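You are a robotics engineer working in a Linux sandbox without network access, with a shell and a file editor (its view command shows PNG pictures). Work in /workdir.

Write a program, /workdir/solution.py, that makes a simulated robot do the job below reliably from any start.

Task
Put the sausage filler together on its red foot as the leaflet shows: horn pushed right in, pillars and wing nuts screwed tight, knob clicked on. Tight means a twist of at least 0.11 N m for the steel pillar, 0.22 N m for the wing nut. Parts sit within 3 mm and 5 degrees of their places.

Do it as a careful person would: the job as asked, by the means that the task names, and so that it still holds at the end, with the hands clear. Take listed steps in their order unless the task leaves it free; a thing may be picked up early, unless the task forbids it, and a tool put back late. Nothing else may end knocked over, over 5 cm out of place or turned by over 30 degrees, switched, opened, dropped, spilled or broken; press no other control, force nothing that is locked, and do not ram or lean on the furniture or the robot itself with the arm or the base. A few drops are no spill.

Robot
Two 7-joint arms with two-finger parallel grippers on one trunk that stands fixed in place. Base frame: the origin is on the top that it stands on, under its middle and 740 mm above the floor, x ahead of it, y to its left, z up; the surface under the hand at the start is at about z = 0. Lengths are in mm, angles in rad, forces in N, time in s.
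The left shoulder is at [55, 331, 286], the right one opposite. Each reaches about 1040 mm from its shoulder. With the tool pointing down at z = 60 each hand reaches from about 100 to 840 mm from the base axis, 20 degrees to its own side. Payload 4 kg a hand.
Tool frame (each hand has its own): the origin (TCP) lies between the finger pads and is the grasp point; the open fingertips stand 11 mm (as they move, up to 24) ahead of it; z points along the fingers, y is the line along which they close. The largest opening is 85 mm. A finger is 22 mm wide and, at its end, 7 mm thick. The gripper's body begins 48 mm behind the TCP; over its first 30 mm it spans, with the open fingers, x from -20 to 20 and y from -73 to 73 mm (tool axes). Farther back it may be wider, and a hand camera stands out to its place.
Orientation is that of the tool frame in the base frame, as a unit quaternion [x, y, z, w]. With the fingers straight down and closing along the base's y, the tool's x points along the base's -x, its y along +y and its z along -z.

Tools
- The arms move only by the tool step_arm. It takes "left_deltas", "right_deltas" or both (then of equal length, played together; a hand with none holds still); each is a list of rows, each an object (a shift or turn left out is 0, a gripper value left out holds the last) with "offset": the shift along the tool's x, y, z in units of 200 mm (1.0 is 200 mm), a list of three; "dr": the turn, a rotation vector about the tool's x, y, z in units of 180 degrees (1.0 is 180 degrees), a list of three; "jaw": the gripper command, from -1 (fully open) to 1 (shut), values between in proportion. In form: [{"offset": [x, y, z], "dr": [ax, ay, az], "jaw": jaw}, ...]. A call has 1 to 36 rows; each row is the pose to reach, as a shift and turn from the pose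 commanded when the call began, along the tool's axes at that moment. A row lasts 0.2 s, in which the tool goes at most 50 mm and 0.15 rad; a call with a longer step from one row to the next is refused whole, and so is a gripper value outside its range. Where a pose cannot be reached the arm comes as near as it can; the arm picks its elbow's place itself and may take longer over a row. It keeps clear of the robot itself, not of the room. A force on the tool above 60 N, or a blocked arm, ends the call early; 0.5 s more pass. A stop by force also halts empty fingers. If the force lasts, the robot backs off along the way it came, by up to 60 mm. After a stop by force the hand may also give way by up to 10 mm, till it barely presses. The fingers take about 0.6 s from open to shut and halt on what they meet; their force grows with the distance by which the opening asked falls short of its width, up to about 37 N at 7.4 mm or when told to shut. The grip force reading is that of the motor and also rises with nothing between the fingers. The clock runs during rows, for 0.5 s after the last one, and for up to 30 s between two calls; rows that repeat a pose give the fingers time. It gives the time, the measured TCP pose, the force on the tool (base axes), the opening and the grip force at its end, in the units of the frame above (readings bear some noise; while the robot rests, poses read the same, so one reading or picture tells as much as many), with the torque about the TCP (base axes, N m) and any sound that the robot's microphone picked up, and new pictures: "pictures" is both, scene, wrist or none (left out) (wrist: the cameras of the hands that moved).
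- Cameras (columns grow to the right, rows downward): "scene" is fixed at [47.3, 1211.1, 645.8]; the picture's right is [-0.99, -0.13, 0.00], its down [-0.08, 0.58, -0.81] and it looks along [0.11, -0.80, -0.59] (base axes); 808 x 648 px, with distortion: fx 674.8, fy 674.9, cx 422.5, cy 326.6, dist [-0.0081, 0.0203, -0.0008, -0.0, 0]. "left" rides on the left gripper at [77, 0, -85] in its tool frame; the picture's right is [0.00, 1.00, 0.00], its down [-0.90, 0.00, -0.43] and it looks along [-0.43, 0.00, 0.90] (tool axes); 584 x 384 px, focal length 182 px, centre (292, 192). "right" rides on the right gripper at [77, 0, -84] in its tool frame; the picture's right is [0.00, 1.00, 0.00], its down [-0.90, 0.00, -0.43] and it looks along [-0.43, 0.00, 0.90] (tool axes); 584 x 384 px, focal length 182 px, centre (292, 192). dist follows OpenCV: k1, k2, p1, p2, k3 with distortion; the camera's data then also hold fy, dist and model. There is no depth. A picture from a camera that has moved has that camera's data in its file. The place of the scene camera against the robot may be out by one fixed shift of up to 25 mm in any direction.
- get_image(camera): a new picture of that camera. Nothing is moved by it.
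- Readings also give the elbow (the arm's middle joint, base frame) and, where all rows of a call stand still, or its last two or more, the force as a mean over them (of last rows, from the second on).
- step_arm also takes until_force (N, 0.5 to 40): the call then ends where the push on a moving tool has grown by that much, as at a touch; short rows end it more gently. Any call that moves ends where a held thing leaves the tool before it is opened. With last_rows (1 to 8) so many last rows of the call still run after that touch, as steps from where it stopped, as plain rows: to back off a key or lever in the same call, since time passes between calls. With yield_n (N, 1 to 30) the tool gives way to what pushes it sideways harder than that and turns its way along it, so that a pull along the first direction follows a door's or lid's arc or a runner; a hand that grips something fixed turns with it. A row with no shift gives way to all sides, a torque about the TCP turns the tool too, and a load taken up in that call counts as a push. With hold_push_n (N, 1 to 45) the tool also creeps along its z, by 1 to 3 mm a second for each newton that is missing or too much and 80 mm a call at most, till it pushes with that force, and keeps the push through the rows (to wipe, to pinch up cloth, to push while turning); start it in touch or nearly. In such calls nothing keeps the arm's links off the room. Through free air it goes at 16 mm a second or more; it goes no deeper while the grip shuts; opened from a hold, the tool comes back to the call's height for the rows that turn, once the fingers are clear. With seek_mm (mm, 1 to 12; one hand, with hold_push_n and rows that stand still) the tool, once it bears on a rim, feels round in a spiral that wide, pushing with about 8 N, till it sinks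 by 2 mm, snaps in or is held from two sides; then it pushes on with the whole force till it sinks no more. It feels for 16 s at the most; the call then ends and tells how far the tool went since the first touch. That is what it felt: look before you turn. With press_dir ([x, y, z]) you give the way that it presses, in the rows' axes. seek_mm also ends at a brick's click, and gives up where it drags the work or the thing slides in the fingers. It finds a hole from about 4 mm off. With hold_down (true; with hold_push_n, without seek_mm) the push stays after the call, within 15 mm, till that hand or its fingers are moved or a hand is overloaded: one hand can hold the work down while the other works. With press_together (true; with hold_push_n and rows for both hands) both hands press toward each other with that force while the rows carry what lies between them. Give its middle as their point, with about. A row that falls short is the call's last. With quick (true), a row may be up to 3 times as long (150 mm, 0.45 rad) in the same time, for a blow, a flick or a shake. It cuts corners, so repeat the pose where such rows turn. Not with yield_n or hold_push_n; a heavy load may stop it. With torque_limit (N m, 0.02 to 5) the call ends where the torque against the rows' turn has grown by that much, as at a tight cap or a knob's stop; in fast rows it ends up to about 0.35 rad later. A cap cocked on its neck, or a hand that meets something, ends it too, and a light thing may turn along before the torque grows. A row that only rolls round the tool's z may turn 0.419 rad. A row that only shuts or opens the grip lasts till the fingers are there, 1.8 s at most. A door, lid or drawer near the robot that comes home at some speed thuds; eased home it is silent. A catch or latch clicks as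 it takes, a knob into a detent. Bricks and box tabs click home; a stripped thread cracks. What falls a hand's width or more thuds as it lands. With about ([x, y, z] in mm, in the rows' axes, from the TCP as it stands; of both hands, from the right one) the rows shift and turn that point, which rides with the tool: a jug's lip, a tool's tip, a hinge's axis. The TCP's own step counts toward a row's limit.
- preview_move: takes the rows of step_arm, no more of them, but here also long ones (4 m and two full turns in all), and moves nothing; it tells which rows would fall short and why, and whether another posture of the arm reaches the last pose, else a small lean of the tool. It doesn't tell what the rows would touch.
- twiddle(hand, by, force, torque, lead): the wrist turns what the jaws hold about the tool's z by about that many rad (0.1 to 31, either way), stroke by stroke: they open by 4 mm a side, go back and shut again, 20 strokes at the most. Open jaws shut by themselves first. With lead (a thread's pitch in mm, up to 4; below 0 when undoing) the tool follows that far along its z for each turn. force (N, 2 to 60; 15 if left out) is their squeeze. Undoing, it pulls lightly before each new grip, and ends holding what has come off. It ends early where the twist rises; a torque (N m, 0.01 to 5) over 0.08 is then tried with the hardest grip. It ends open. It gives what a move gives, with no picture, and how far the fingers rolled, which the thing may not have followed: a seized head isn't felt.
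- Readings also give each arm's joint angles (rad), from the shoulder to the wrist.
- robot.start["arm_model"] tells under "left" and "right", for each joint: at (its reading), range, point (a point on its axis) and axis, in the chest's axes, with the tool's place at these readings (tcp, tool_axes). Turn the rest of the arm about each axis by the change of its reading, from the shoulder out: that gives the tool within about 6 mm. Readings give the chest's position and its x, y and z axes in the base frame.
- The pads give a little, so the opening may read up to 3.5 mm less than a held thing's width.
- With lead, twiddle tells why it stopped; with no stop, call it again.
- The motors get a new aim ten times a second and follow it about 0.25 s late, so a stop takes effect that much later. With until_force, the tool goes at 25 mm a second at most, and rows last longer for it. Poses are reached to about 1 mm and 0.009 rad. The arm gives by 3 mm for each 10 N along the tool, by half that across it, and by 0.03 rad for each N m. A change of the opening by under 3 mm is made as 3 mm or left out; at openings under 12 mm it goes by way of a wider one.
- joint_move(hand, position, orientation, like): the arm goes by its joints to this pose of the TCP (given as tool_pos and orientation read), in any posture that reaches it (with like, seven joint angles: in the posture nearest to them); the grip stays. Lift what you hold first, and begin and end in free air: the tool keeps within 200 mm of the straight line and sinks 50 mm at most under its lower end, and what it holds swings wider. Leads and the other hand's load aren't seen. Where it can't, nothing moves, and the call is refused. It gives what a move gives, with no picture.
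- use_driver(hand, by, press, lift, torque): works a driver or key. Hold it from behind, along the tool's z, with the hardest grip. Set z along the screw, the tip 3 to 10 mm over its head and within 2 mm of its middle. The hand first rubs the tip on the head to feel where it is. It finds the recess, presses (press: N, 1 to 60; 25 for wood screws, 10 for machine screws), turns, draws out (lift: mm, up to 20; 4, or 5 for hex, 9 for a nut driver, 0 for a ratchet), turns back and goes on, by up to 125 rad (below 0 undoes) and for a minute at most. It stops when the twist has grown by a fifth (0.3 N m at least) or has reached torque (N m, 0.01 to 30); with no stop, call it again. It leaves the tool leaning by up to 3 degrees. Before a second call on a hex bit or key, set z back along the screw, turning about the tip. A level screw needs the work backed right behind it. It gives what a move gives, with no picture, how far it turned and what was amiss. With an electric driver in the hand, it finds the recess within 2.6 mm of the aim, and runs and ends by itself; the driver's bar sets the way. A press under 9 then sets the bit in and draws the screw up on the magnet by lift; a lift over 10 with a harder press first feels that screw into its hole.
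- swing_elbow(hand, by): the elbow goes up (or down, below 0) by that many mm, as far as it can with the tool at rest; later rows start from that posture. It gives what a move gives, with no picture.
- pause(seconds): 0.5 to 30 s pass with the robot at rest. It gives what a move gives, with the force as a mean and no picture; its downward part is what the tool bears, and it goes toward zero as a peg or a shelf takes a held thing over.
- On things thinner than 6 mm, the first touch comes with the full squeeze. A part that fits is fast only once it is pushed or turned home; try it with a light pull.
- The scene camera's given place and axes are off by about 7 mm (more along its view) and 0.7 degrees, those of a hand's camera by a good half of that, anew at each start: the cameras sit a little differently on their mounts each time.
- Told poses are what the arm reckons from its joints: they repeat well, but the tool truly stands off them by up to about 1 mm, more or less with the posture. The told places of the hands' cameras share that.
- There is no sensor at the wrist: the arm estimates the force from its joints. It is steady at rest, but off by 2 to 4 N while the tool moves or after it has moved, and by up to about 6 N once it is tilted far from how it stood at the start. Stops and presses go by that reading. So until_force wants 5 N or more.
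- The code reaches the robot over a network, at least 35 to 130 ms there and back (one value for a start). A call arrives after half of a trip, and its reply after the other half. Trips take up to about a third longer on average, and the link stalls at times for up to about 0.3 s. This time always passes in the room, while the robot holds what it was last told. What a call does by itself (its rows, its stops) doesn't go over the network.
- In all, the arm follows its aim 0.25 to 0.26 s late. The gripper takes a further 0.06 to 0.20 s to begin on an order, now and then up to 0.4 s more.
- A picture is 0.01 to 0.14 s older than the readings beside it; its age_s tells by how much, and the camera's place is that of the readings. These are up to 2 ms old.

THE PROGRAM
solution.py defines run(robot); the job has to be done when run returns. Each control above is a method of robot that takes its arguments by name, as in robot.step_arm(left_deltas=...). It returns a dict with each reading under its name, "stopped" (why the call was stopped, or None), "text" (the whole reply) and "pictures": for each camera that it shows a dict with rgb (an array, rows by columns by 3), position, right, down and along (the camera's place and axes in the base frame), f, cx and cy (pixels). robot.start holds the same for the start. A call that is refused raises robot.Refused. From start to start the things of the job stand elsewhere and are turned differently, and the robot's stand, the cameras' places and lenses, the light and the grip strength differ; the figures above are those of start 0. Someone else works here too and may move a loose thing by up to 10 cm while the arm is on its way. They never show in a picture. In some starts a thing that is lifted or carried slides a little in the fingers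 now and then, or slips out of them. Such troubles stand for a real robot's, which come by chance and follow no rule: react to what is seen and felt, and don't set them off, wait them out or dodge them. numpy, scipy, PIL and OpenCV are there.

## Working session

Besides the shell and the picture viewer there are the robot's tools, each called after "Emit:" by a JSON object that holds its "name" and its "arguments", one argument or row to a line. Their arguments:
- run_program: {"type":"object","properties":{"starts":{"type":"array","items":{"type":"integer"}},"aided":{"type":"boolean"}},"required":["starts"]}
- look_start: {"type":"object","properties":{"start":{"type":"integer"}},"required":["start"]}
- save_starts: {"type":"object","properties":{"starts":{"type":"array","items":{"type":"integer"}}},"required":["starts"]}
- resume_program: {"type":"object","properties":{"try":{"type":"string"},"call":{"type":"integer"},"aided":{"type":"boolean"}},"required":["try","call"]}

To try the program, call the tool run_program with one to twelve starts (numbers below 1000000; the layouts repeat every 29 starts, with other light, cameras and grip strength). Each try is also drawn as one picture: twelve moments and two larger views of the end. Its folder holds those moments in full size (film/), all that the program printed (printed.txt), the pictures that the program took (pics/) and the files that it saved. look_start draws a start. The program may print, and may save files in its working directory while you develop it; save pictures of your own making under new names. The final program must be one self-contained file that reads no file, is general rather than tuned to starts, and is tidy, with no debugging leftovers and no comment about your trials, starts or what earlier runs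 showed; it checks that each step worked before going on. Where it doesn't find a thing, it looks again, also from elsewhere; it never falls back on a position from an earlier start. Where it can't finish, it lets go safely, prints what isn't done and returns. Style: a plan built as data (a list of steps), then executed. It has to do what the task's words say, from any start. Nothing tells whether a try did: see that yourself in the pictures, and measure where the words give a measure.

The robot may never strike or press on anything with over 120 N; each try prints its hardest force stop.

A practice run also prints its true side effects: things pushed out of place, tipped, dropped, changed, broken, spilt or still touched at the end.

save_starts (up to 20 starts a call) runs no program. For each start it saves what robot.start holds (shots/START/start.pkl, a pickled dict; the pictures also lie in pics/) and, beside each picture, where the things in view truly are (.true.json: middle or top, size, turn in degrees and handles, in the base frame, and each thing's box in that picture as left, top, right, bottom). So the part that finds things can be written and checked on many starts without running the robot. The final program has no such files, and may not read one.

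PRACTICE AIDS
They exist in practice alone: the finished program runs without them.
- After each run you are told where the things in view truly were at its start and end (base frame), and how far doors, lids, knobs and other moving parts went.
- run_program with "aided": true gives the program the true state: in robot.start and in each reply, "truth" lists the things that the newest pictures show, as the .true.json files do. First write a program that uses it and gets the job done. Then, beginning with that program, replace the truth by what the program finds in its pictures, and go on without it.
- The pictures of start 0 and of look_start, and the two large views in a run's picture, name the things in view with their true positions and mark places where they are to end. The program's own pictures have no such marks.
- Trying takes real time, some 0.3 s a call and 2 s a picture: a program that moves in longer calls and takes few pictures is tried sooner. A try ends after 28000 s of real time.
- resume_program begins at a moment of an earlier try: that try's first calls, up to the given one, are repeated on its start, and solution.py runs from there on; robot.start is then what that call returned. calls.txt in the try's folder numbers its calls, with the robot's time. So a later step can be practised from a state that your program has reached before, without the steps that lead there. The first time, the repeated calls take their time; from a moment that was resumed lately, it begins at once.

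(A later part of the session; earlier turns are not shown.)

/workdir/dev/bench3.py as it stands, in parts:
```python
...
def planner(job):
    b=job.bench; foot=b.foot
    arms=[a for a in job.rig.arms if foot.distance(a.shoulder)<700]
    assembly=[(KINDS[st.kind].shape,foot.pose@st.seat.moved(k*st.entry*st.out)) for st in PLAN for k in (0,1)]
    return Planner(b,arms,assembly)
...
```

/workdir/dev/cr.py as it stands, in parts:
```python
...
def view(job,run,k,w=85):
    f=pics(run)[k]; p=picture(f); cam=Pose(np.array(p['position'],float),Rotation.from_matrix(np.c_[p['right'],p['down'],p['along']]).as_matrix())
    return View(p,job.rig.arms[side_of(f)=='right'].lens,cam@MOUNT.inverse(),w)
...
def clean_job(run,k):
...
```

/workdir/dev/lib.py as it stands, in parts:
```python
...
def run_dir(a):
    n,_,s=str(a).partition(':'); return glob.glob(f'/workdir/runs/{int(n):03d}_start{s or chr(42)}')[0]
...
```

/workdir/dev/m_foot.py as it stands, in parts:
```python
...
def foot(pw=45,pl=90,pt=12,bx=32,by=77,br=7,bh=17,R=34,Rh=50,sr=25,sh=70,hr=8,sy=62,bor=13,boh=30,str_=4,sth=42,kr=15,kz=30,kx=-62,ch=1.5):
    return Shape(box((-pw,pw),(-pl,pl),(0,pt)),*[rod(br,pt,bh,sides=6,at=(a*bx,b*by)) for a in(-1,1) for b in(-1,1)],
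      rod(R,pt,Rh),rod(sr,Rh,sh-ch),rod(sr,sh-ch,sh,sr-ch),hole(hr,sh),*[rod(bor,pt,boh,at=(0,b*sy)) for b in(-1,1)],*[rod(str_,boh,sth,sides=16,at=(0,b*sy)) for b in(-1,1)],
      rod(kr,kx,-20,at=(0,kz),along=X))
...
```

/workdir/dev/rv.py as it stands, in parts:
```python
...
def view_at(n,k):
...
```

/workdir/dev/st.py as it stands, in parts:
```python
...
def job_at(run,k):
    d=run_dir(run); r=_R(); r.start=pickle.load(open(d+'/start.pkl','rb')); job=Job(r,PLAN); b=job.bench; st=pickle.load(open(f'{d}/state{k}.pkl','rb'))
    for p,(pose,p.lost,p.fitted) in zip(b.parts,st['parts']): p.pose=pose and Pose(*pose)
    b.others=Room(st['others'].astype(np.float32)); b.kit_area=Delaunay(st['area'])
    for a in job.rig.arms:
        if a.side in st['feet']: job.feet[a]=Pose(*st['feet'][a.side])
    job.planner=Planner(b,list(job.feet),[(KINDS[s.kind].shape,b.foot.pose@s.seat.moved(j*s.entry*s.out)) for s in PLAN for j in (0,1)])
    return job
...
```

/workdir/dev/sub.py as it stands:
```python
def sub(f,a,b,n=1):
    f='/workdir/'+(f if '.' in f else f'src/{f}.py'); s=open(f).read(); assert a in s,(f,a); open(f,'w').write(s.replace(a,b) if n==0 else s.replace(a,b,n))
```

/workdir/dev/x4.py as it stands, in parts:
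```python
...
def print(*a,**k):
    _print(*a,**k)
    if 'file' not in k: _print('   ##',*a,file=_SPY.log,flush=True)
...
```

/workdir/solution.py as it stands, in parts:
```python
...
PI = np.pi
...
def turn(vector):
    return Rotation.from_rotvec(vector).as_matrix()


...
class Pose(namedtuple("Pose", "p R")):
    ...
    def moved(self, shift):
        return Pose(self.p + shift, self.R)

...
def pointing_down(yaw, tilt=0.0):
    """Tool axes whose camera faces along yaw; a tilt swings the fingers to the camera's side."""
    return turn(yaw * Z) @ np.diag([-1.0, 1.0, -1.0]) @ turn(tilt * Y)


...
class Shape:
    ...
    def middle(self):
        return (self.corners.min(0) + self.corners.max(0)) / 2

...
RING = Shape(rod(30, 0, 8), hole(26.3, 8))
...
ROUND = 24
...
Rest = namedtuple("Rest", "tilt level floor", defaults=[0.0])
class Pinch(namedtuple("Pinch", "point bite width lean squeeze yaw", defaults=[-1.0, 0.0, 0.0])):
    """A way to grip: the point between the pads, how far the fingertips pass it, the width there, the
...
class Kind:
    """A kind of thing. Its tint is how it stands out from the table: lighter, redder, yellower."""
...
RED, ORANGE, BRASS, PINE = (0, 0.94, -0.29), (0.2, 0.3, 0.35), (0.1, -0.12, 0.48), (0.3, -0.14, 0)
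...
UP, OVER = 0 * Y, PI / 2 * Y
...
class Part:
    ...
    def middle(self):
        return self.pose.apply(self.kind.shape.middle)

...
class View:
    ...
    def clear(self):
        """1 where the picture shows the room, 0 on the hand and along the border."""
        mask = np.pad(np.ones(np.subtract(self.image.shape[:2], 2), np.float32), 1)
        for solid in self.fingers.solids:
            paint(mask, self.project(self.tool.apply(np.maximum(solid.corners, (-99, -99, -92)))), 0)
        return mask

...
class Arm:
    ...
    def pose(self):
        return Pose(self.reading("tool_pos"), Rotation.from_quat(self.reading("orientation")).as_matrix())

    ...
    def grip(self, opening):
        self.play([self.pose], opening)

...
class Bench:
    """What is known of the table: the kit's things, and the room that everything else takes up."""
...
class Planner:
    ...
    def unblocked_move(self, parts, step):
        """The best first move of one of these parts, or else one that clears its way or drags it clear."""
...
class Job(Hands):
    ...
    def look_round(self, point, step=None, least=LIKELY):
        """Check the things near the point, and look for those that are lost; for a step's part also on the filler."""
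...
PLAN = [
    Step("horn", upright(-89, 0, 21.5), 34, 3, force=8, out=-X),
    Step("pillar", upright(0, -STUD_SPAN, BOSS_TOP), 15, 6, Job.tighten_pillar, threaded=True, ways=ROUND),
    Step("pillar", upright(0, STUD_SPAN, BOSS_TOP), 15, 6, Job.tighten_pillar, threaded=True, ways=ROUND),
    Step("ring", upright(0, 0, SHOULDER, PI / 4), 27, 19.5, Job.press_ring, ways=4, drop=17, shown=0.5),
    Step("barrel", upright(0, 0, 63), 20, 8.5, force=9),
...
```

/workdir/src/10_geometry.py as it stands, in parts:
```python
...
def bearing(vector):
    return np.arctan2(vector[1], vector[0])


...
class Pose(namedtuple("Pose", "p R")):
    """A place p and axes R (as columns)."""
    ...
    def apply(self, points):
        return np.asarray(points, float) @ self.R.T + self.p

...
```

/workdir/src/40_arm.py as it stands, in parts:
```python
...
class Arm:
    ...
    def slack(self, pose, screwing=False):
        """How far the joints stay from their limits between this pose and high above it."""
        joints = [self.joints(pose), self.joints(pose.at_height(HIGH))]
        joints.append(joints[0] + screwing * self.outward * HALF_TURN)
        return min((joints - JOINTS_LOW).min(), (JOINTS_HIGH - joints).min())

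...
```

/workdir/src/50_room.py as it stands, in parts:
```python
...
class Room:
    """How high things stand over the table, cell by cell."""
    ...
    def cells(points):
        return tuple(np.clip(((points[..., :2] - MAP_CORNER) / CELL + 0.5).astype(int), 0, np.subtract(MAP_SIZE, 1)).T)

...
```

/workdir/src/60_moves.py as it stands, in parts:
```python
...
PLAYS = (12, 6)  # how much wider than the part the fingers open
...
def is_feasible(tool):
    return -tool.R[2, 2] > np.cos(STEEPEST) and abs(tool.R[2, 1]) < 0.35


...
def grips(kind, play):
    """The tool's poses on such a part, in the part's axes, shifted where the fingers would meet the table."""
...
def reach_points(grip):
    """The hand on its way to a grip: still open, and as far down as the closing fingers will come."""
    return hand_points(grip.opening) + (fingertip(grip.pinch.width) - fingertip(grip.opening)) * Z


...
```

View /workdir/dev/out/a.png

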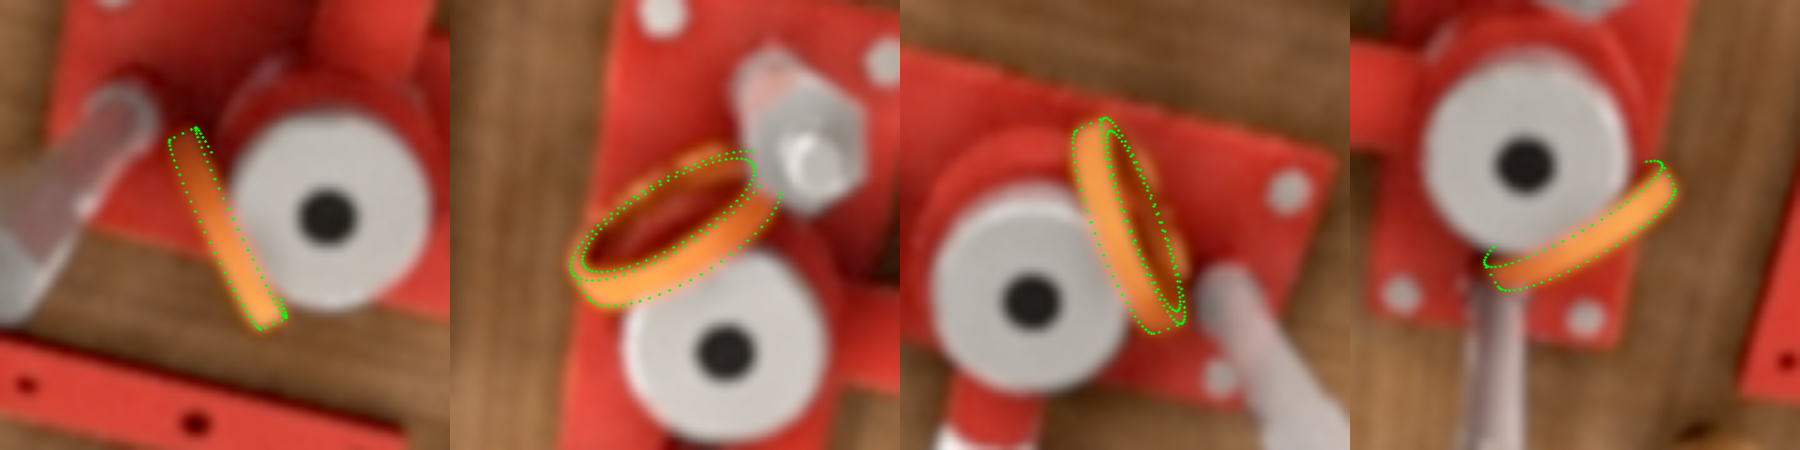

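```bash
cd /workdir && sed -n 370,394p runs/051_start102/spy.txt | cut -c1-330; echo; grep -l "not to be felt" runs/*/printed.txt; grep -c "" runs/051_start102/spy.txt; ls runs/051_start102
```

```text
   # feel False short [0.25 0.27 0.42] 
235 701.5 step_arm {'left_deltas': 1} p=[224.3, -46.1, 27.4] F=[-2.9, -0.2, 0.8] T=[0.02, -0.4, 0.19] w=17.2 g=0.1 q=1.16,0.68,0.00,1.98,-0.01,0.49,0.94 
236 702.5 step_arm {'left_deltas': 1} p=[224.2, -46.1, 27.3] F=[-2.9, -0.2, 0.8] T=[0.02, -0.42, 0.18] w=5.2 g=28.3 q=1.16,0.68,0.00,1.98,-0.01,0.49,0.94 
   # > insert 
   # > carry_over 
237 704.1 step_arm {'left_deltas': 5} p=[223.1, -45.4, 225.4] F=[-1.6, -0.4, -2.0] T=[-0.01, -0.2, 0.19] w=5.2 g=27.3 q=1.17,0.32,0.02,1.74,-0.01,1.08,0.94 
238 707.0 joint_move {'hand': 'left', 'like': [1.0680809982346195, 0.6932799898149453, 0.0, 1.1164145522599942, 0.000490766542513325, 1.3338404535875674, 0.2407277270543048], 'position': [336.79220235104, -172.82218165159605, 225.19361747056675], 'orientation': [0.7933750245414116, -0.6087323470893534, -0.0007933916859636489, -0
   # > let_go 
239 708.1 step_arm {'left_deltas': 1} p=[335.0, -170.9, 226.1] F=[-1.8, -2.2, -1.0] T=[0.38, -0.23, 0.28] w=16.8 g=0.1 q=1.06,0.69,-0.01,1.12,0.01,1.33,0.25 
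240 709.5 step_arm {'left_deltas': 1} p=[334.9, -170.9, 226.0] F=[-1.7, -2.3, -1.1] T=[0.39, -0.22, 0.28] w=85.2 g=0.1 q=1.06,0.69,-0.01,1.12,0.01,1.33,0.25 
241 712.0 joint_move {'hand': 'left', 'like': [1.1160513041100355, 0.7036703602139343, 0.0, 1.2163119109055482, 1.5263221123173658e-17, 1.2216103824703106, -0.3307256862948715], 'position': [309.54763167000795, -180.1004990456446, 189.20010899983993], 'orientation': [0.9238934128997182, -0.3826499204240226, 2.953598920654895e-18
242 713.2 step_arm {'left_deltas': 1} p=[310.3, -180.0, 189.5] F=[-1.5, -1.8, -0.3] T=[0.36, -0.19, 0.13] w=46.4 g=0.2 q=1.11,0.70,-0.01,1.21,0.01,1.22,-0.34 
243 717.0 step_arm {'left_deltas': 16, 'until_force': 9} p=[308.9, -180.2, 110.7] F=[-1.0, -1.0, -1.0] T=[0.19, -0.27, 0.18] w=46.4 g=0.0 q=1.11,0.79,-0.01,1.32,0.01,1.03,-0.34 
   # feel False short [-0.65 -0.1  -0.21] 
244 717.8 step_arm {'left_deltas': 1} p=[309.6, -180.4, 107.0] F=[-2.1, -0.6, 0.2] T=[0.04, -0.37, 0.16] w=46.4 g=0.1 q=1.10,0.79,-0.02,1.33,0.01,1.02,-0.33 
245 720.3 step_arm {'left_deltas': 17, 'until_force': 8} p=[310.0, -180.3, 95.8] F=[-1.1, -1.9, 0.5] T=[0.2, -0.27, 0.2] w=46.4 g=0.1 q=1.10,0.81,-0.02,1.34,0.01,0.99,-0.33 stopped in row 10 (left hand): the force on the tool changed by as much as was asked; the commanded pose now lies on the row's line, as far along as the tool
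   # feel True short [ 0.45 -0.2  20.89] 
246 721.6 step_arm {'left_deltas': 1} p=[309.0, -180.0, 114.8] F=[-2.3, -1.7, -1.6] T=[0.25, -0.38, 0.16] w=55.2 g=0.0 q=1.10,0.78,-0.02,1.32,0.01,1.03,-0.34 
247 722.4 step_arm {'left_deltas': 1, 'until_force': 9} p=[310.2, -180.5, 110.9] F=[-2.5, -1.1, -1.1] T=[0.16, -0.38, 0.26] w=55.2 g=0.0 q=1.11,0.79,-0.01,1.32,0.01,1.03,-0.34 
   # feel False short [ 0.65 -0.4  -0.01] 
248 723.1 step_arm {'left_deltas': 1} p=[309.4, -180.0, 106.9] F=[0.2, -1.5, 0.3] T=[0.2, -0.01, 0.15] w=55.2 g=0.0 q=1.11,0.79,-0.01,1.32,0.02,1.02,-0.34 
249 726.9 step_arm {'left_deltas': 16, 'until_force': 8} p=[309.5, -180.6, 75.2] F=[-0.1, -3.5, 0.8] T=[0.5, -0.06, 0.3] w=55.2 g=0.1 q=1.10,0.84,-0.02,1.36,0.01,0.95,-0.34 
   # feel False short [-0.05 -0.5   0.29] 
   # > look_round 
   # > circle 

runs/051_start102/printed.txt
runs/065_start115/printed.txt
runs/073_start321/printed.txt
runs/074_start321/printed.txt
runs/077_start345/printed.txt
2132
calls.txt
film.png
printed.txt
r0006.pkl
r0008.pkl
r0010.pkl
r0012.pkl
r0014.pkl
r0016.pkl
r0018.pkl
r0020.pkl
r0022.pkl
r0024.pkl
r0026.pkl
r0028.pkl
r0030.pkl
r0032.pkl
r0034.pkl
r0036.pkl
r0040.pkl
r0042.pkl
r0044.pkl
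r0046.pkl
r0048.pkl
r0050.pkl
r0052.pkl
r0054.pkl
r0056.pkl
r0058.pkl
r0060.pkl
r0062.pkl
r0064.pkl
r0066.pkl
r0068.pkl
r0070.pkl
r0073.pkl
r0075.pkl
r0077.pkl
r0079.pkl
r0084.pkl
r0086.pkl
r0088.pkl
r0090.pkl
r0096.pkl
r0100.pkl
r0107.pkl
r0116.pkl
r0121.pkl
r0129.pkl
r0137.pkl
r0140.pkl
r0144.pkl
r0152.pkl
r0165.pkl
r0171.pkl
r0175.pkl
r0183.pkl
r0205.pkl
r0211.pkl
r0216.pkl
r0223.pkl
r0229.pkl
r0233.pkl
r0253.pkl
r0255.pkl
r0257.pkl
r0259.pkl
r0262.pkl
r0264.pkl
r0266.pkl
r0268.pkl
r0274.pkl
r0276.pkl
r0278.pkl
r0280.pkl
r0282.pkl
r0284.pkl
r0286.pkl
r0288.pkl
r0290.pkl
r0292.pkl
r0294.pkl
r0296.pkl
r0298.pkl
r0300.pkl
r0302.pkl
r0304.pkl
r0308.pkl
r0310.pkl
r0312.pkl
r0314.pkl
r0316.pkl
r0318.pkl
r0320.pkl
r0322.pkl
r0324.pkl
r0326.pkl
r0328.pkl
r0330.pkl
r0332.pkl
r0334.pkl
r0336.pkl
r0338.pkl
r0342.pkl
r0344.pkl
r0346.pkl
r0348.pkl
r0350.pkl
r0352.pkl
r0354.pkl
r0356.pkl
r0358.pkl
r0360.pkl
r0362.pkl
r0364.pkl
r0366.pkl
r0368.pkl
r0370.pkl
r0372.pkl
r0376.pkl
r0378.pkl
r0380.pkl
r0382.pkl
r0384.pkl
r0386.pkl
r0388.pkl
r0390.pkl
r0392.pkl
r0394.pkl
r0396.pkl
r0398.pkl
r0400.pkl
r0402.pkl
r0404.pkl
r0406.pkl
r0409.pkl
r0411.pkl
r0413.pkl
r0415.pkl
r0419.pkl
r0421.pkl
r0423.pkl
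r0425.pkl
r0427.pkl
r0429.pkl
r0431.pkl
r0433.pkl
r0435.pkl
r0437.pkl
r0439.pkl
r0441.pkl
r0443.pkl
r0445.pkl
r0447.pkl
r0449.pkl
r0453.pkl
r0455.pkl
r0457.pkl
r0459.pkl
r0461.pkl
r0463.pkl
r0465.pkl
r0467.pkl
r0469.pkl
r0471.pkl
r0473.pkl
r0475.pkl
r0477.pkl
r0479.pkl
r0481.pkl
r0483.pkl
r0487.pkl
r0489.pkl
r0491.pkl
r0493.pkl
r0495.pkl
r0497.pkl
r0499.pkl
r0501.pkl
r0503.pkl
r0505.pkl
r0507.pkl
r0509.pkl
r0511.pkl
r0513.pkl
r0515.pkl
r0517.pkl
r0521.pkl
r0523.pkl
r0525.pkl
r0527.pkl
r0529.pkl
r0531.pkl
r0533.pkl
r0535.pkl
r0537.pkl
r0539.pkl
r0541.pkl
r0543.pkl
r0545.pkl
r0547.pkl
r0549.pkl
r0551.pkl
r0554.pkl
r0556.pkl
r0558.pkl
r0560.pkl
r0564.pkl
r0566.pkl
r0568.pkl
r0570.pkl
r0572.pkl
r0574.pkl
r0576.pkl
r0578.pkl
r0580.pkl
r0582.pkl
r0584.pkl
r0586.pkl
r0588.pkl
r0590.pkl
r0592.pkl
r0594.pkl
r0598.pkl
r0600.pkl
r0602.pkl
r0604.pkl
r0606.pkl
r0608.pkl
r0610.pkl
r0612.pkl
r0614.pkl
r0616.pkl
r0618.pkl
r0620.pkl
r0622.pkl
r0624.pkl
r0626.pkl
r0628.pkl
r0632.pkl
r0634.pkl
r0636.pkl
r0638.pkl
r0640.pkl
r0642.pkl
r0644.pkl
r0646.pkl
r0648.pkl
r0650.pkl
r0652.pkl
r0654.pkl
r0656.pkl
r0658.pkl
r0660.pkl
r0662.pkl
r0666.pkl
r0668.pkl
r0670.pkl
r0672.pkl
r0674.pkl
r0676.pkl
r0678.pkl
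r0680.pkl
r0682.pkl
r0684.pkl
r0686.pkl
r0688.pkl
r0690.pkl
r0692.pkl
r0694.pkl
r0696.pkl
r0699.pkl
r0701.pkl
r0703.pkl
r0705.pkl
r0709.pkl
r0711.pkl
r0713.pkl
r0715.pkl
r0717.pkl
r0719.pkl
r0721.pkl
r0723.pkl
r0725.pkl
r0727.pkl
r0729.pkl
r0731.pkl
r0733.pkl
r0735.pkl
r0737.pkl
r0739.pkl
r0743.pkl
r0745.pkl
r0747.pkl
r0749.pkl
r0751.pkl
r0753.pkl
r0755.pkl
r0757.pkl
r0759.pkl
r0761.pkl
r0763.pkl
r0765.pkl
r0767.pkl
r0769.pkl
r0771.pkl
r0773.pkl
r0777.pkl
r0779.pkl
r0781.pkl
r0783.pkl
r0785.pkl
r0787.pkl
r0789.pkl
r0791.pkl
r0793.pkl
r0795.pkl
r0797.pkl
r0799.pkl
r0801.pkl
r0803.pkl
r0805.pkl
r0807.pkl
r0811.pkl
r0813.pkl
r0815.pkl
r0817.pkl
r0819.pkl
r0821.pkl
r0823.pkl
r0825.pkl
r0827.pkl
r0829.pkl
r0831.pkl
r0833.pkl
r0835.pkl
r0837.pkl
r0839.pkl
r0841.pkl
r0844.pkl
r0846.pkl
r0848.pkl
r0850.pkl
r0854.pkl
r0856.pkl
r0858.pkl
r0860.pkl
r0862.pkl
r0864.pkl
r0866.pkl
r0868.pkl
r0870.pkl
r0872.pkl
r0874.pkl
r0876.pkl
r0878.pkl
r0880.pkl
r0882.pkl
r0884.pkl
r0888.pkl
r0890.pkl
r0892.pkl
r0894.pkl
r0896.pkl
r0898.pkl
r0900.pkl
r0902.pkl
r0904.pkl
r0906.pkl
r0908.pkl
r0910.pkl
r0912.pkl
r0914.pkl
r0916.pkl
r0918.pkl
r0922.pkl
r0924.pkl
r0926.pkl
r0928.pkl
r0930.pkl
r0932.pkl
r0934.pkl
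r0936.pkl
r0938.pkl
r0940.pkl
r0942.pkl
r0944.pkl
r0946.pkl
r0948.pkl
r0950.pkl
r0952.pkl
r0956.pkl
r0958.pkl
r0960.pkl
r0962.pkl
r0964.pkl
r0966.pkl
r0968.pkl
r0970.pkl
r0972.pkl
r0974.pkl
r0976.pkl
r0978.pkl
r0980.pkl
r0982.pkl
r0984.pkl
r0986.pkl
r0989.pkl
r0991.pkl
r0993.pkl
r0995.pkl
r0999.pkl
r1001.pkl
r1003.pkl
r1005.pkl
r1007.pkl
r1009.pkl
r1011.pkl
r1013.pkl
r1015.pkl
r1017.pkl
r1019.pkl
r1021.pkl
r1023.pkl
r1025.pkl
r1027.pkl
r1029.pkl
r1033.pkl
r1035.pkl
r1037.pkl
r1039.pkl
r1041.pkl
r1043.pkl
r1045.pkl
r1047.pkl
r1049.pkl
r1051.pkl
r1053.pkl
r1055.pkl
r1057.pkl
r1059.pkl
r1061.pkl
r1063.pkl
r1067.pkl
r1069.pkl
r1071.pkl
r1073.pkl
r1075.pkl
r1077.pkl
r1079.pkl
r1081.pkl
r1083.pkl
r1085.pkl
r1087.pkl
r1089.pkl
r1091.pkl
r1093.pkl
r1095.pkl
r1097.pkl
r1101.pkl
r1103.pkl
r1105.pkl
r1107.pkl
r1109.pkl
r1111.pkl
r1113.pkl
r1115.pkl
r1117.pkl
r1119.pkl
r1121.pkl
r1123.pkl
r1125.pkl
r1127.pkl
r1129.pkl
r1131.pkl
r1134.pkl
r1136.pkl
r1138.pkl
r1140.pkl
r1144.pkl
r1146.pkl
r1148.pkl
r1150.pkl
r1152.pkl
r1154.pkl
r1156.pkl
r1158.pkl
r1160.pkl
r1162.pkl
r1164.pkl
r1166.pkl
r1168.pkl
r1170.pkl
r1172.pkl
r1174.pkl
r1178.pkl
r1180.pkl
r1182.pkl
r1184.pkl
r1186.pkl
r1188.pkl
r1190.pkl
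r1192.pkl
r1194.pkl
r1196.pkl
r1198.pkl
r1200.pkl
r1202.pkl
r1204.pkl
r1206.pkl
r1208.pkl
r1212.pkl
r1214.pkl
r1216.pkl
r1218.pkl
r1220.pkl
r1222.pkl
r1224.pkl
r1226.pkl
r1228.pkl
r1230.pkl
r1232.pkl
r1234.pkl
r1236.pkl
r1238.pkl
r1240.pkl
r1242.pkl
r1246.pkl
r1248.pkl
r1250.pkl
r1252.pkl
r1254.pkl
r1256.pkl
r1258.pkl
r1260.pkl
r1262.pkl
r1264.pkl
r1266.pkl
r1268.pkl
r1270.pkl
r1272.pkl
r1274.pkl
r1276.pkl
r1279.pkl
r1281.pkl
r1283.pkl
r1285.pkl
r1289.pkl
r1291.pkl
r1293.pkl
r1295.pkl
r1297.pkl
r1299.pkl
r1301.pkl
r1303.pkl
r1305.pkl
r1307.pkl
r1309.pkl
r1311.pkl
r1313.pkl
r1315.pkl
r1317.pkl
r1319.pkl
r1323.pkl
r1325.pkl
r1327.pkl
r1329.pkl
r1331.pkl
r1333.pkl
r1335.pkl
r1337.pkl
r1339.pkl
r1341.pkl
r1343.pkl
r1345.pkl
r1347.pkl
r1349.pkl
r1351.pkl
r1353.pkl
r1357.pkl
r1359.pkl
r1361.pkl
r1363.pkl
r1365.pkl
r1367.pkl
r1369.pkl
r1371.pkl
r1373.pkl
r1375.pkl
r1377.pkl
r1379.pkl
r1381.pkl
r1383.pkl
r1385.pkl
r1387.pkl
r1391.pkl
r1393.pkl
r1395.pkl
r1397.pkl
r1399.pkl
r1401.pkl
r1403.pkl
r1405.pkl
r1407.pkl
r1409.pkl
r1411.pkl
r1413.pkl
r1415.pkl
r1417.pkl
r1419.pkl
r1421.pkl
r1424.pkl
r1426.pkl
r1428.pkl
r1430.pkl
r1434.pkl
r1436.pkl
r1438.pkl
r1440.pkl
r1442.pkl
r1444.pkl
r1446.pkl
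r1448.pkl
r1450.pkl
r1452.pkl
r1454.pkl
r1456.pkl
r1458.pkl
r1460.pkl
r1462.pkl
r1464.pkl
r1468.pkl
r1470.pkl
r1472.pkl
r1474.pkl
r1476.pkl
r1478.pkl
r1480.pkl
r1482.pkl
r1484.pkl
r1486.pkl
r1488.pkl
r1490.pkl
r1492.pkl
r1494.pkl
r1496.pkl
r1498.pkl
r1502.pkl
r1504.pkl
r1506.pkl
r1508.pkl
r1510.pkl
r1512.pkl
r1514.pkl
r1516.pkl
r1518.pkl
r1520.pkl
r1522.pkl
r1524.pkl
r1526.pkl
r1528.pkl
r1530.pkl
r1532.pkl
r1536.pkl
r1538.pkl
r1540.pkl
r1542.pkl
r1544.pkl
r1546.pkl
r1548.pkl
r1550.pkl
r1552.pkl
r1554.pkl
r1556.pkl
r1558.pkl
r1560.pkl
r1562.pkl
r1564.pkl
r1566.pkl
r1569.pkl
r1571.pkl
r1573.pkl
r1575.pkl
r1579.pkl
r1581.pkl
r1583.pkl
r1585.pkl
r1587.pkl
r1589.pkl
r1591.pkl
r1593.pkl
r1595.pkl
r1597.pkl
r1599.pkl
r1601.pkl
r1603.pkl
r1605.pkl
r1607.pkl
r1609.pkl
r1613.pkl
r1615.pkl
r1617.pkl
r1619.pkl
r1621.pkl
r1623.pkl
r1625.pkl
r1627.pkl
r1629.pkl
r1631.pkl
r1633.pkl
r1635.pkl
r1637.pkl
r1639.pkl
r1641.pkl
r1643.pkl
r1647.pkl
r1649.pkl
r1651.pkl
r1653.pkl
r1655.pkl
r1657.pkl
r1659.pkl
r1661.pkl
r1663.pkl
r1665.pkl
r1667.pkl
r1669.pkl
r1671.pkl
r1673.pkl
r1675.pkl
r1677.pkl
r1681.pkl
r1683.pkl
r1685.pkl
r1687.pkl
r1689.pkl
r1691.pkl
r1693.pkl
r1695.pkl
r1697.pkl
r1699.pkl
r1701.pkl
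r1703.pkl
r1705.pkl
r1707.pkl
r1709.pkl
r1711.pkl
r1714.pkl
r1716.pkl
r1718.pkl
r1720.pkl
r1724.pkl
r1726.pkl
r1728.pkl
r1730.pkl
r1732.pkl
r1734.pkl
r1736.pkl
r1738.pkl
r1740.pkl
r1742.pkl
r1744.pkl
r1746.pkl
r1748.pkl
r1750.pkl
r1752.pkl
r1754.pkl
r1758.pkl
r1760.pkl
r1762.pkl
r1764.pkl
r1766.pkl
r1768.pkl
r1770.pkl
r1772.pkl
r1774.pkl
r1776.pkl
r1778.pkl
r1780.pkl
r1782.pkl
r1784.pkl
r1786.pkl
r1788.pkl
r1792.pkl
r1794.pkl
r1796.pkl
r1798.pkl
r1800.pkl
r1802.pkl
r1804.pkl
r1806.pkl
r1808.pkl
r1810.pkl
r1812.pkl
r1814.pkl
r1816.pkl
r1818.pkl
r1820.pkl
r1822.pkl
r1826.pkl
r1828.pkl
r1830.pkl
r1832.pkl
r1834.pkl
r1836.pkl
r1838.pkl
r1840.pkl
r1842.pkl
r1844.pkl
r1846.pkl
r1848.pkl
r1850.pkl
r1852.pkl
r1854.pkl
r1856.pkl
solution.py
spy.txt
start.pkl
state0.pkl
state1.pkl
state2.pkl
state3.pkl
```

```bash
cd /workdir
cat > dev/p.py <<'E'
from sub import sub
sub('20_parts','''class Pinch(namedtuple("Pinch", "point bite width lean squeeze yaw", defaults=[-1.0, 0.0, 0.0])):''','''class Pinch(namedtuple("Pinch", "point bite width lean squeeze yaw pitch", defaults=[-1.0, 0.0, 0.0, 0.0])):''')
sub('20_parts','''    the opening asked for, and the turn from closing along y."""''','''    the opening asked for, and the turns about z and then y from closing along y."""''')
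sub('20_parts','''    Kind("ring", RING, ORANGE, ROUND, (Rest(UP, 6),), (Pinch((0, 27.1, 4), 0.5, 5.3, 0),)),''','''    Kind("ring", RING, ORANGE, ROUND, (Rest(UP, 6), Rest(1.35 * Y, 52)),
         (Pinch((0, 27.1, 4), 0.5, 5.3, 0), Pinch((-28, 0, 4), 3, 7.5, yaw=PI / 2, pitch=-1.35))),''')
sub('60_moves','''        axes, opening = pointing_down(pinch.yaw + flip, tilt), round(pinch.width + play)''','''        axes, opening = turn(pinch.pitch * Y) @ pointing_down(pinch.yaw + flip, tilt), round(pinch.width + play)''')
E
cd dev && python3 p.py && cat > k9.py <<'E'
from cr import *
import rv
from st import job_at
_ex=Bench.examine; S=[]
def _e(self,sg,*a):
    r=_ex(self,sg,*a); S.append((round(float(r.rating),2),round(float(sg.rating),2),*r.part.middle.round().astype(int).tolist(),int(np.degrees(np.arccos(np.clip(r.part.pose.R[2,2],-1,1)))))); return r
Bench.examine=_e
def go(job,views,truth,plan=True):
    b=job.bench; part=b.parts[5]; part.lost=True; part.pose=None; part.fitted=False
    job.arm=next(iter(job.feet)); job.circle=lambda a,p:views; S.clear()
    t=time.time(); job.look_round(b.foot.pose.p,PLAN[3])
    print(truth,'LOST' if part.lost else (part.middle.round(1),part.pose.R[:,2]),round(time.time()-t),'s',sorted(S)[::-1][:6],flush=True)
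    if plan and not part.lost:
        for _ in range(4):
            t=time.time()
            m=job.planner.unblocked_move([part],PLAN[3]); tl=m.start@m.grip.tool
            print('   ',m.arm.side,m.grip.opening,m.grip.pinch.width,np.degrees(m.grip.tilt).round(),tl.p.round(),tl.R[:,2],m.end.p.round(),np.degrees(np.arccos(np.clip(m.end.R[2,2],-1,1))).round(),m.fits,round(time.time()-t),'s',flush=True)
            m.part.pose=m.end if m.grip.opening else m.part.pose.moved(m.end.p-m.start.p)
            if m.fits: break
if __name__=='__main__':
  if sys.argv[1]=='0':
    run='077:345'
    for ks in ((301,304,306,308),(311,314,316,318)):
        job=clean_job(run,3); go(job,[view(job,run,k) for k in ks],'330,145,50')
  else:
    run='051:102'
    for ks in ((253,255,257,259),(262,264,266,268)):
        job=job_at(run,3); b=job.bench
        b.survey=[rv.view_at(run,int(os.path.basename(f)[1:5]))[0] for f in sorted(glob.glob(run_dir(run)+'/r0*.pkl'))[:32]]
        go(job,[rv.view_at(run,k)[0] for k in ks],'285,-133,41')
E
(python3 k9.py 0 > out/k9_0.txt 2>&1 &  python3 k9.py 1 > out/k9_1.txt 2>&1; wait); cat out/k9_0.txt out/k9_1.txt; nproc
```

```text
330,145,50 (array([330.9, 145.1,  49.6]), array([ 0.61, -0.76,  0.23])) 29 s [(0.18, 0.51, 331, 145, 50, 76), (0.17, 0.45, 331, 145, 50, 76), (0.15, 0.51, 306, 167, 32, 74), (0.05, 0.39, 335, 147, 66, 77), (0.04, 0.51, 333, 150, 30, 77), (0.04, 0.23, 329, 109, 4, 0)]
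Traceback (most recent call last):
  File "/workdir/dev/k9.py", line 24, in <module>
    job=clean_job(run,3); go(job,[view(job,run,k) for k in ks],'330,145,50')
                          ~~^^^^^^^^^^^^^^^^^^^^^^^^^^^^^^^^^^^^^^^^^^^^^^^^
  File "/workdir/dev/k9.py", line 16, in go
    m=job.planner.unblocked_move([part],PLAN[3]); tl=m.start@m.grip.tool
  File "<string>", line 1230, in unblocked_move
lib.Trouble: there is no room to move the ring
285,-133,41 (array([ 284. , -132.7,   40.6]), array([-0.1 , -0.94,  0.33])) 29 s [(0.18, 0.42, 284, -133, 41, 71), (0.13, 0.42, 284, -131, 42, 77), (0.11, 0.33, 281, -120, 33, 88), (0.1, 0.4, 283, -130, 38, 74), (0.06, 0.41, 283, -134, 54, 77), (0.06, 0.4, 283, -129, 30, 77)]
    left 20 7.5 22.0 [ 277. -121.   86.] [ 0.37 -0.14 -0.92] [318.  93.  29.] 77.0 False 3 s
    right 17 5.3 30.0 [355.  84.  40.] [-0.37  0.64 -0.68] [200. -30.   0.] 0.0 False 3 s
    left 17 5.3 0.0 [181. -49.  27.] [ 0.  0. -1.] [ 310. -180.   55.] 0.0 True 0 s
285,-133,41 (array([ 283.9, -133. ,   40.9]), array([-0.11, -0.93,  0.34])) 30 s [(0.2, 0.44, 284, -133, 41, 70), (0.2, 0.44, 284, -133, 41, 70), (0.11, 0.41, 283, -131, 39, 74), (0.1, 0.34, 284, -130, 39, 73), (0.07, 0.42, 283, -135, 54, 77), (0.07, 0.41, 283, -129, 30, 77)]
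    left 20 7.5 22.0 [ 277. -120.   86.] [ 0.37 -0.16 -0.92] [318.  93.  29.] 77.0 False 3 s
    right 17 5.3 30.0 [355.  84.  40.] [-0.37  0.64 -0.68] [200. -30.   0.] 0.0 False 3 s
    left 17 5.3 0.0 [181. -49.  27.] [ 0.  0. -1.] [ 310. -180.   55.] 0.0 True 0 s
2
```

```bash
cd /workdir/dev && cat > k10.py <<'E'
from cr import *
job=clean_job('077:345',3); b=job.bench; part=b.parts[5]
n=np.array([0.61,-0.76,0.23]); R=turn(bearing(n)*Z)@turn(np.arccos(n[2])*Y); part.pose=Pose(np.array([330.9,145.1,49.6])-R@RING.middle,R)
room=b.room(part,extra=b.posts)
for play in PLAYS:
  for g in grips(part.kind,play):
    if g.pinch.width<6: continue
    tool=part.pose@g.tool; pts=tool.apply(reach_points(g)); o=room.grown(2)[Room.cells(pts)]-pts[:,2]; k=o.argmax()
    print(play,np.degrees(g.tilt).round(),tool.R[:,2],tool.R[:,0],is_feasible(tool),[round(a.slack(tool),2) for a in job.feet],round(o[k],1),pts[k].round(),reach_points(g)[k].round())
print([p.kind.name for p in b.holds] if 0 else '', b.others.heights[Room.cells(np.array([[330,145,0.],[311,108,0],[311,170,0]]))])
E
python3 k10.py
```

```text
12 60.0 [ 0.68  0.54 -0.5 ] [-0.38 -0.32 -0.87] True [np.float64(0.1), np.float64(0.1)] 193.0 [ 18. -19. 207.] [  60.   60. -345.]
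12 45.0 [ 0.56  0.44 -0.71] [-0.55 -0.45 -0.71] True [np.float64(0.22), np.float64(0.22)] 81.7 [312. 110.  93.] [ 15. -22. -16.]
12 30.0 [ 0.4   0.31 -0.87] [-0.67 -0.55 -0.5 ] True [np.float64(0.18), np.float64(0.09)] 67.0 [313. 111. 107.] [ 15. -22. -23.]
12 15.0 [ 0.21  0.15 -0.97] [-0.75 -0.61 -0.26] True [np.float64(0.18), np.float64(0.26)] 49.0 [318. 109. 125.] [ 19. -27. -34.]
12 0.0 [ 0.01 -0.01 -1.  ] [-0.78 -0.63 -0.  ] True [np.float64(0.24), np.float64(0.15)] 1.4 [318. 166.  74.] [-4. 18. 24.]
12 15.0 [-0.2  -0.17 -0.97] [-0.76 -0.6   0.26] True [np.float64(0.34), np.float64(-0.05)] 2.2 [318. 166.  73.] [-4. 18. 24.]
12 30.0 [-0.38 -0.32 -0.87] [-0.68 -0.54  0.5 ] True [np.float64(0.25), np.float64(-0.5)] 7.3 [321. 229. 146.] [ -4.  64. -62.]
12 45.0 [-0.55 -0.45 -0.71] [-0.56 -0.44  0.71] True [np.float64(0.11), np.float64(-0.65)] 8.3 [320. 168.  67.] [-11.  18.  24.]
12 60.0 [-0.67 -0.55 -0.5 ] [-0.4  -0.31  0.87] True [np.float64(0.04), np.float64(-0.79)] 12.7 [598. 292. 181.] [ -60.  -60. -291.]
12 22.0 [ 0.3   0.23 -0.92] [-0.72 -0.58 -0.38] True [np.float64(0.18), np.float64(0.17)] 56.5 [315. 113. 118.] [ 15. -22. -29.]
12 7.0 [ 0.11  0.07 -0.99] [-0.77 -0.62 -0.13] True [np.float64(0.21), np.float64(0.19)] 10.5 [318. 115. 143.] [ 20. -22. -48.]
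12 7.0 [-0.09 -0.09 -0.99] [-0.77 -0.62  0.13] True [np.float64(0.28), np.float64(0.11)] 1.8 [318. 166.  73.] [-4. 18. 24.]
12 22.0 [-0.29 -0.25 -0.92] [-0.72 -0.57  0.38] True [np.float64(0.35), np.float64(-0.42)] 7.9 [324. 232. 145.] [-19.  64. -62.]
12 60.0 [-0.67 -0.55 -0.5 ] [ 0.4   0.31 -0.87] True [np.float64(0.09), np.float64(-0.79)] 12.7 [598. 292. 181.] [  60.   60. -291.]
12 45.0 [-0.55 -0.45 -0.71] [ 0.56  0.44 -0.71] True [np.float64(0.24), np.float64(-0.65)] 8.3 [320. 168.  67.] [ 11. -18.  24.]
12 30.0 [-0.38 -0.32 -0.87] [ 0.68  0.54 -0.5 ] True [np.float64(0.39), np.float64(-0.5)] 7.3 [321. 229. 146.] [  4. -64. -62.]
12 15.0 [-0.2  -0.17 -0.97] [ 0.76  0.6  -0.26] True [np.float64(0.34), np.float64(-0.05)] 2.2 [318. 166.  73.] [  4. -18.  24.]
12 0.0 [ 0.01 -0.01 -1.  ] [0.78 0.63 0.  ] True [np.float64(0.24), np.float64(0.41)] 1.4 [313. 162.  74.] [ -4. -18.  24.]
12 15.0 [ 0.21  0.15 -0.97] [0.75 0.61 0.26] True [np.float64(0.18), np.float64(0.35)] 49.0 [318. 109. 125.] [-19.  27. -34.]
12 30.0 [ 0.4   0.31 -0.87] [0.67 0.55 0.5 ] True [np.float64(0.18), np.float64(0.09)] 67.0 [313. 111. 107.] [-15.  22. -23.]
12 45.0 [ 0.56  0.44 -0.71] [0.55 0.45 0.71] True [np.float64(0.02), np.float64(0.07)] 81.7 [312. 110.  93.] [-15.  22. -16.]
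12 60.0 [ 0.68  0.54 -0.5 ] [0.38 0.32 0.87] True [np.float64(-0.14), np.float64(-0.21)] 193.0 [ 18. -19. 207.] [ -60.  -60. -345.]
12 22.0 [-0.29 -0.25 -0.92] [ 0.72  0.57 -0.38] True [np.float64(0.4), np.float64(-0.42)] 7.9 [324. 232. 145.] [ 19. -64. -62.]
12 7.0 [-0.09 -0.09 -0.99] [ 0.77  0.62 -0.13] True [np.float64(0.28), np.float64(0.19)] 1.8 [318. 166.  73.] [  4. -18.  24.]
12 7.0 [ 0.11  0.07 -0.99] [0.77 0.62 0.13] True [np.float64(0.21), np.float64(0.45)] 10.5 [318. 115. 143.] [-20.  22. -48.]
12 22.0 [ 0.3   0.23 -0.92] [0.72 0.58 0.38] True [np.float64(0.18), np.float64(0.17)] 56.5 [315. 113. 118.] [-15.  22. -29.]
6 60.0 [ 0.68  0.54 -0.5 ] [-0.38 -0.32 -0.87] True [np.float64(0.1), np.float64(0.1)] 193.0 [ 18. -19. 207.] [  60.   60. -345.]
6 45.0 [ 0.56  0.44 -0.71] [-0.55 -0.45 -0.71] True [np.float64(0.22), np.float64(0.22)] 81.8 [310. 112.  93.] [ 15. -19. -16.]
6 30.0 [ 0.4   0.31 -0.87] [-0.67 -0.55 -0.5 ] True [np.float64(0.18), np.float64(0.09)] 72.7 [318. 110. 102.] [ 15. -26. -16.]
6 15.0 [ 0.21  0.15 -0.97] [-0.75 -0.61 -0.26] True [np.float64(0.18), np.float64(0.26)] 49.1 [316. 111. 125.] [ 19. -24. -34.]
6 0.0 [ 0.01 -0.01 -1.  ] [-0.78 -0.63 -0.  ] True [np.float64(0.24), np.float64(0.15)] 1.3 [320. 164.  74.] [-4. 15. 24.]
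6 15.0 [-0.2  -0.17 -0.97] [-0.76 -0.6   0.26] True [np.float64(0.34), np.float64(-0.05)] 2.2 [320. 164.  73.] [-4. 15. 24.]
6 30.0 [-0.38 -0.32 -0.87] [-0.68 -0.54  0.5 ] True [np.float64(0.25), np.float64(-0.5)] 4.4 [324. 167.  69.] [-11.  15.  24.]
6 45.0 [-0.55 -0.45 -0.71] [-0.56 -0.44  0.71] True [np.float64(0.11), np.float64(-0.65)] 8.2 [322. 165.  67.] [-11.  15.  24.]
6 60.0 [-0.67 -0.55 -0.5 ] [-0.4  -0.31  0.87] True [np.float64(0.04), np.float64(-0.79)] 12.7 [598. 292. 181.] [ -60.  -60. -291.]
6 22.0 [ 0.3   0.23 -0.92] [-0.72 -0.58 -0.38] True [np.float64(0.18), np.float64(0.17)] 56.6 [313. 115. 118.] [ 15. -19. -29.]
6 7.0 [ 0.11  0.07 -0.99] [-0.77 -0.62 -0.13] True [np.float64(0.21), np.float64(0.19)] 17.2 [321. 115. 136.] [ 19. -24. -41.]
6 7.0 [-0.09 -0.09 -0.99] [-0.77 -0.62  0.13] True [np.float64(0.28), np.float64(0.11)] 1.8 [320. 164.  73.] [-4. 15. 24.]
6 22.0 [-0.29 -0.25 -0.92] [-0.72 -0.57  0.38] True [np.float64(0.35), np.float64(-0.42)] 7.8 [325. 231. 146.] [-19.  64. -62.]
6 60.0 [-0.67 -0.55 -0.5 ] [ 0.4   0.31 -0.87] True [np.float64(0.09), np.float64(-0.79)] 12.7 [598. 292. 181.] [  60.   60. -291.]
6 45.0 [-0.55 -0.45 -0.71] [ 0.56  0.44 -0.71] True [np.float64(0.24), np.float64(-0.65)] 8.2 [322. 165.  67.] [ 11. -15.  24.]
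6 30.0 [-0.38 -0.32 -0.87] [ 0.68  0.54 -0.5 ] True [np.float64(0.39), np.float64(-0.5)] 4.4 [324. 167.  69.] [ 11. -15.  24.]
6 15.0 [-0.2  -0.17 -0.97] [ 0.76  0.6  -0.26] True [np.float64(0.34), np.float64(-0.05)] 2.2 [320. 164.  73.] [  4. -15.  24.]
6 0.0 [ 0.01 -0.01 -1.  ] [0.78 0.63 0.  ] True [np.float64(0.24), np.float64(0.41)] 1.3 [315. 159.  74.] [ -4. -15.  24.]
6 15.0 [ 0.21  0.15 -0.97] [0.75 0.61 0.26] True [np.float64(0.18), np.float64(0.35)] 49.1 [316. 111. 125.] [-19.  24. -34.]
6 30.0 [ 0.4   0.31 -0.87] [0.67 0.55 0.5 ] True [np.float64(0.18), np.float64(0.09)] 72.7 [318. 110. 102.] [-15.  26. -16.]
6 45.0 [ 0.56  0.44 -0.71] [0.55 0.45 0.71] True [np.float64(0.02), np.float64(0.07)] 81.8 [310. 112.  93.] [-15.  19. -16.]
6 60.0 [ 0.68  0.54 -0.5 ] [0.38 0.32 0.87] True [np.float64(-0.14), np.float64(-0.21)] 193.0 [ 18. -19. 207.] [ -60.  -60. -345.]
6 22.0 [-0.29 -0.25 -0.92] [ 0.72  0.57 -0.38] True [np.float64(0.4), np.float64(-0.42)] 7.8 [325. 231. 146.] [ 19. -64. -62.]
6 7.0 [-0.09 -0.09 -0.99] [ 0.77  0.62 -0.13] True [np.float64(0.28), np.float64(0.19)] 1.8 [320. 164.  73.] [  4. -15.  24.]
6 7.0 [ 0.11  0.07 -0.99] [0.77 0.62 0.13] True [np.float64(0.21), np.float64(0.45)] 17.2 [321. 115. 136.] [-19.  24. -41.]
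6 22.0 [ 0.3   0.23 -0.92] [0.72 0.58 0.38] True [np.float64(0.18), np.float64(0.17)] 56.6 [313. 115. 118.] [-15.  19. -29.]
 [-100. -100. -100.]
```

```bash
cd /workdir && cat > dev/p.py <<'E'
from sub import sub
sub('20_parts','''Pinch((-28, 0, 4), 3, 7.5, yaw=PI / 2, pitch=-1.35))),''','''*[Pinch((-28, 0, 4), bite, 7.5, yaw=PI / 2, pitch=-1.35)
                                             for bite in (5, 1)])),''')
sub('20_parts','''         (Pinch((0, 27.1, 4), 0.5, 5.3, 0), *[Pinch((-28, 0, 4), bite, 7.5, yaw=PI / 2, pitch=-1.35)
                                             for bite in (5, 1)])),''','''         (Pinch((0, 27.1, 4), 0.5, 5.3, 0),
          *[Pinch((-28, 0, 4), bite, 7.5, yaw=PI / 2, pitch=-1.35) for bite in (5, 1)])),''')
E
cd dev && python3 p.py && cat x5.py && (python3 k9.py 0 > out/k9_0.txt 2>&1 &  python3 k9.py 1 > out/k9_1.txt 2>&1; wait); cat out/k9_0.txt out/k9_1.txt
```

```text
# ---- dev only: let go of parts in mid-air, to practise finding them again ----
_rng=np.random.default_rng(); _dropped=set(); _cur=[None]
_do5=Job.do
def _d5(self,step):
    _cur[0]=[i for i,s in enumerate(PLAN) if s is step][0]
    try: _do5(self,step)
    except Trouble as e:
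        if not DROPS: raise
        print('FAILED',e); _nofit.append(1); self.withdraw()
Job.do=_d5
_nofit=[]; _todo=list(DROPS)
_cy=Job.carry_out
def _cy5(self,step):
    if _nofit and _cur[0] in _dropped:
        self.find(step); m=self.planner.next_move(step)
        if m.fits: note('NOFIT ok',vs_truth(step.kind,m.part.pose)); m.part.fitted=True; return True
    return _cy(self,step)
Job.carry_out=_cy5
if DROPS: PLAN[7:9]=[s._replace(secure=None) for s in PLAN[7:9]]
_co=Hands.carry_over
def _c5(self,pose):
    k=_cur[0]
    if k in _todo and self.bench.foot.distance(pose.p)<140 and (pose.p[2]>40 or k==0):
        _todo.remove(k); _dropped.add(k); arm=self.arm; u=_rng.random() if DROP_U is None else DROP_U
        first,second=Airway(arm,self.bulk(),arm.pose,pose@self.cargo.held.inverse()).lowest(self.bench,self.cargo.part)
        rows=lambda P:[r for a,b in pairwise([arm.pose,*P]) if not np.allclose(a.p,b.p) for r in line(a,b,35)] or [arm.pose]
        if u>0.85:
            _co(self,pose); R=[arm.pose]*2; j=1
        elif u<0.35:
            R=rows(first); j=_rng.integers(len(R))+1
        else:
            arm.follow(first); self.fly(second[0],OVER_TABLE); R=rows(second); j=_rng.integers(len(R))+1
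            if u==0.8:
                far=_rng.uniform(2,30); G=R[-1]; R=[]
                for a,b in pairwise([arm.pose,*second]):
                    if not np.allclose(a.p,b.p): R+=line(a,b,35 if length((b.p-G.p)[:2])>60 else 8)
                j=max(1,next(i for i,r in enumerate(R) if length((r.p-G.p)[:2])<far)-1)
        if j>30: arm.play(R[:j-30]); R=R[j-30:]; j=30
        poses,after=R[:j],(R[j:]+[R[-1]]*3)[:3]
        key=f'{arm.side}_deltas'; pinch=self.cargo.grip.pinch
        note('DROP',self.cargo.part.kind.name,(poses[-1]@self.cargo.held).p)
        self.rig.call('step_arm',**{key:arm.rows(poses)[key]+arm.rows(after,pinch.width+12)[key]})
        arm.grip(pinch.squeeze); raise Trouble('test drop')
    _co(self,pose)
Hands.carry_over=_c5
_lr=Job.look_round
def _l5(self,point,*a):
    _lr(self,point,*a)
    for t in _SPY.truth or []:
        n=NAME.get(t['name'])
        if n and n==PLAN[_cur[0]].kind: note('truth',t)
Job.look_round=_l5
if UPTO is not None:
    _do6=Job.do
    Job.do=lambda self,step: _do6(self,step) if [i for i,s in enumerate(PLAN) if s is step][0]<=UPTO else None
if MAXC:
    _cy7=Job.carry_out; _n7=[0]
    def _c7(self,step):
        _n7[0]+=1
        if _n7[0]>MAXC: raise RuntimeError('test cap')
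        return _cy7(self,step)
    Job.carry_out=_c7
330,145,50 (array([330.9, 145.1,  49.6]), array([ 0.61, -0.76,  0.23])) 27 s [(0.18, 0.51, 331, 145, 50, 76), (0.17, 0.45, 331, 145, 50, 76), (0.15, 0.51, 306, 167, 32, 74), (0.05, 0.39, 335, 147, 66, 77), (0.04, 0.51, 333, 150, 30, 77), (0.04, 0.23, 329, 109, 4, 0)]
    left 20 7.5 0.0 [327. 150. 100.] [ 0.   -0.01 -1.  ] [422. 164.  29.] 77.0 False 4 s
    left 17 5.3 22.0 [432. 127.  38.] [ 0.41  0.71 -0.58] [260.  20.   0.] 0.0 False 4 s
    right 17 5.3 0.0 [246.  44.  27.] [ 0.  0. -1.] [311. 170.  55.] 0.0 True 0 s
330,145,50 (array([330. , 145.8,  49.3]), array([ 0.62, -0.77,  0.18])) 30 s [(0.19, 0.51, 330, 146, 49, 79), (0.17, 0.49, 331, 145, 49, 78), (0.17, 0.45, 331, 145, 49, 77), (0.06, 0.4, 334, 147, 66, 77), (0.05, 0.51, 333, 149, 30, 77), (0.04, 0.23, 329, 108, 4, 0)]
    left 20 7.5 0.0 [328. 149. 100.] [-0.03  0.03 -1.  ] [422. 164.  29.] 77.0 False 5 s
    left 17 5.3 22.0 [432. 127.  38.] [ 0.41  0.71 -0.58] [260.  20.   0.] 0.0 False 4 s
    right 17 5.3 0.0 [246.  44.  27.] [ 0.  0. -1.] [311. 170.  55.] 0.0 True 0 s
285,-133,41 (array([ 284. , -132.7,   40.6]), array([-0.1 , -0.94,  0.33])) 27 s [(0.18, 0.42, 284, -133, 41, 71), (0.13, 0.42, 284, -131, 42, 77), (0.11, 0.33, 281, -120, 33, 88), (0.1, 0.4, 283, -130, 38, 74), (0.06, 0.41, 283, -134, 54, 77), (0.06, 0.4, 283, -129, 30, 77)]
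    left 20 7.5 7.0 [ 282. -121.   90.] [ 0.12 -0.12 -0.99] [ 410. -206.   29.] 77.0 False 4 s
    right 17 5.3 30.0 [ 437. -233.   40.] [ 0.    0.74 -0.68] [320.  90.   0.] 0.0 False 4 s
    left 17 5.3 0.0 [339.  71.  27.] [ 0.  0. -1.] [ 310. -180.   55.] 0.0 True 0 s
285,-133,41 (array([ 283.9, -133. ,   40.9]), array([-0.11, -0.93,  0.34])) 33 s [(0.2, 0.44, 284, -133, 41, 70), (0.2, 0.44, 284, -133, 41, 70), (0.11, 0.41, 283, -131, 39, 74), (0.1, 0.34, 284, -130, 39, 73), (0.07, 0.42, 283, -135, 54, 77), (0.07, 0.41, 283, -129, 30, 77)]
    left 20 7.5 15.0 [ 279. -120.   89.] [ 0.24 -0.15 -0.96] [ 410. -206.   29.] 77.0 False 4 s
    right 17 5.3 30.0 [ 437. -233.   40.] [ 0.    0.74 -0.68] [320.  90.   0.] 0.0 False 4 s
    left 17 5.3 0.0 [339.  71.  27.] [ 0.  0. -1.] [ 310. -180.   55.] 0.0 True 0 s
```

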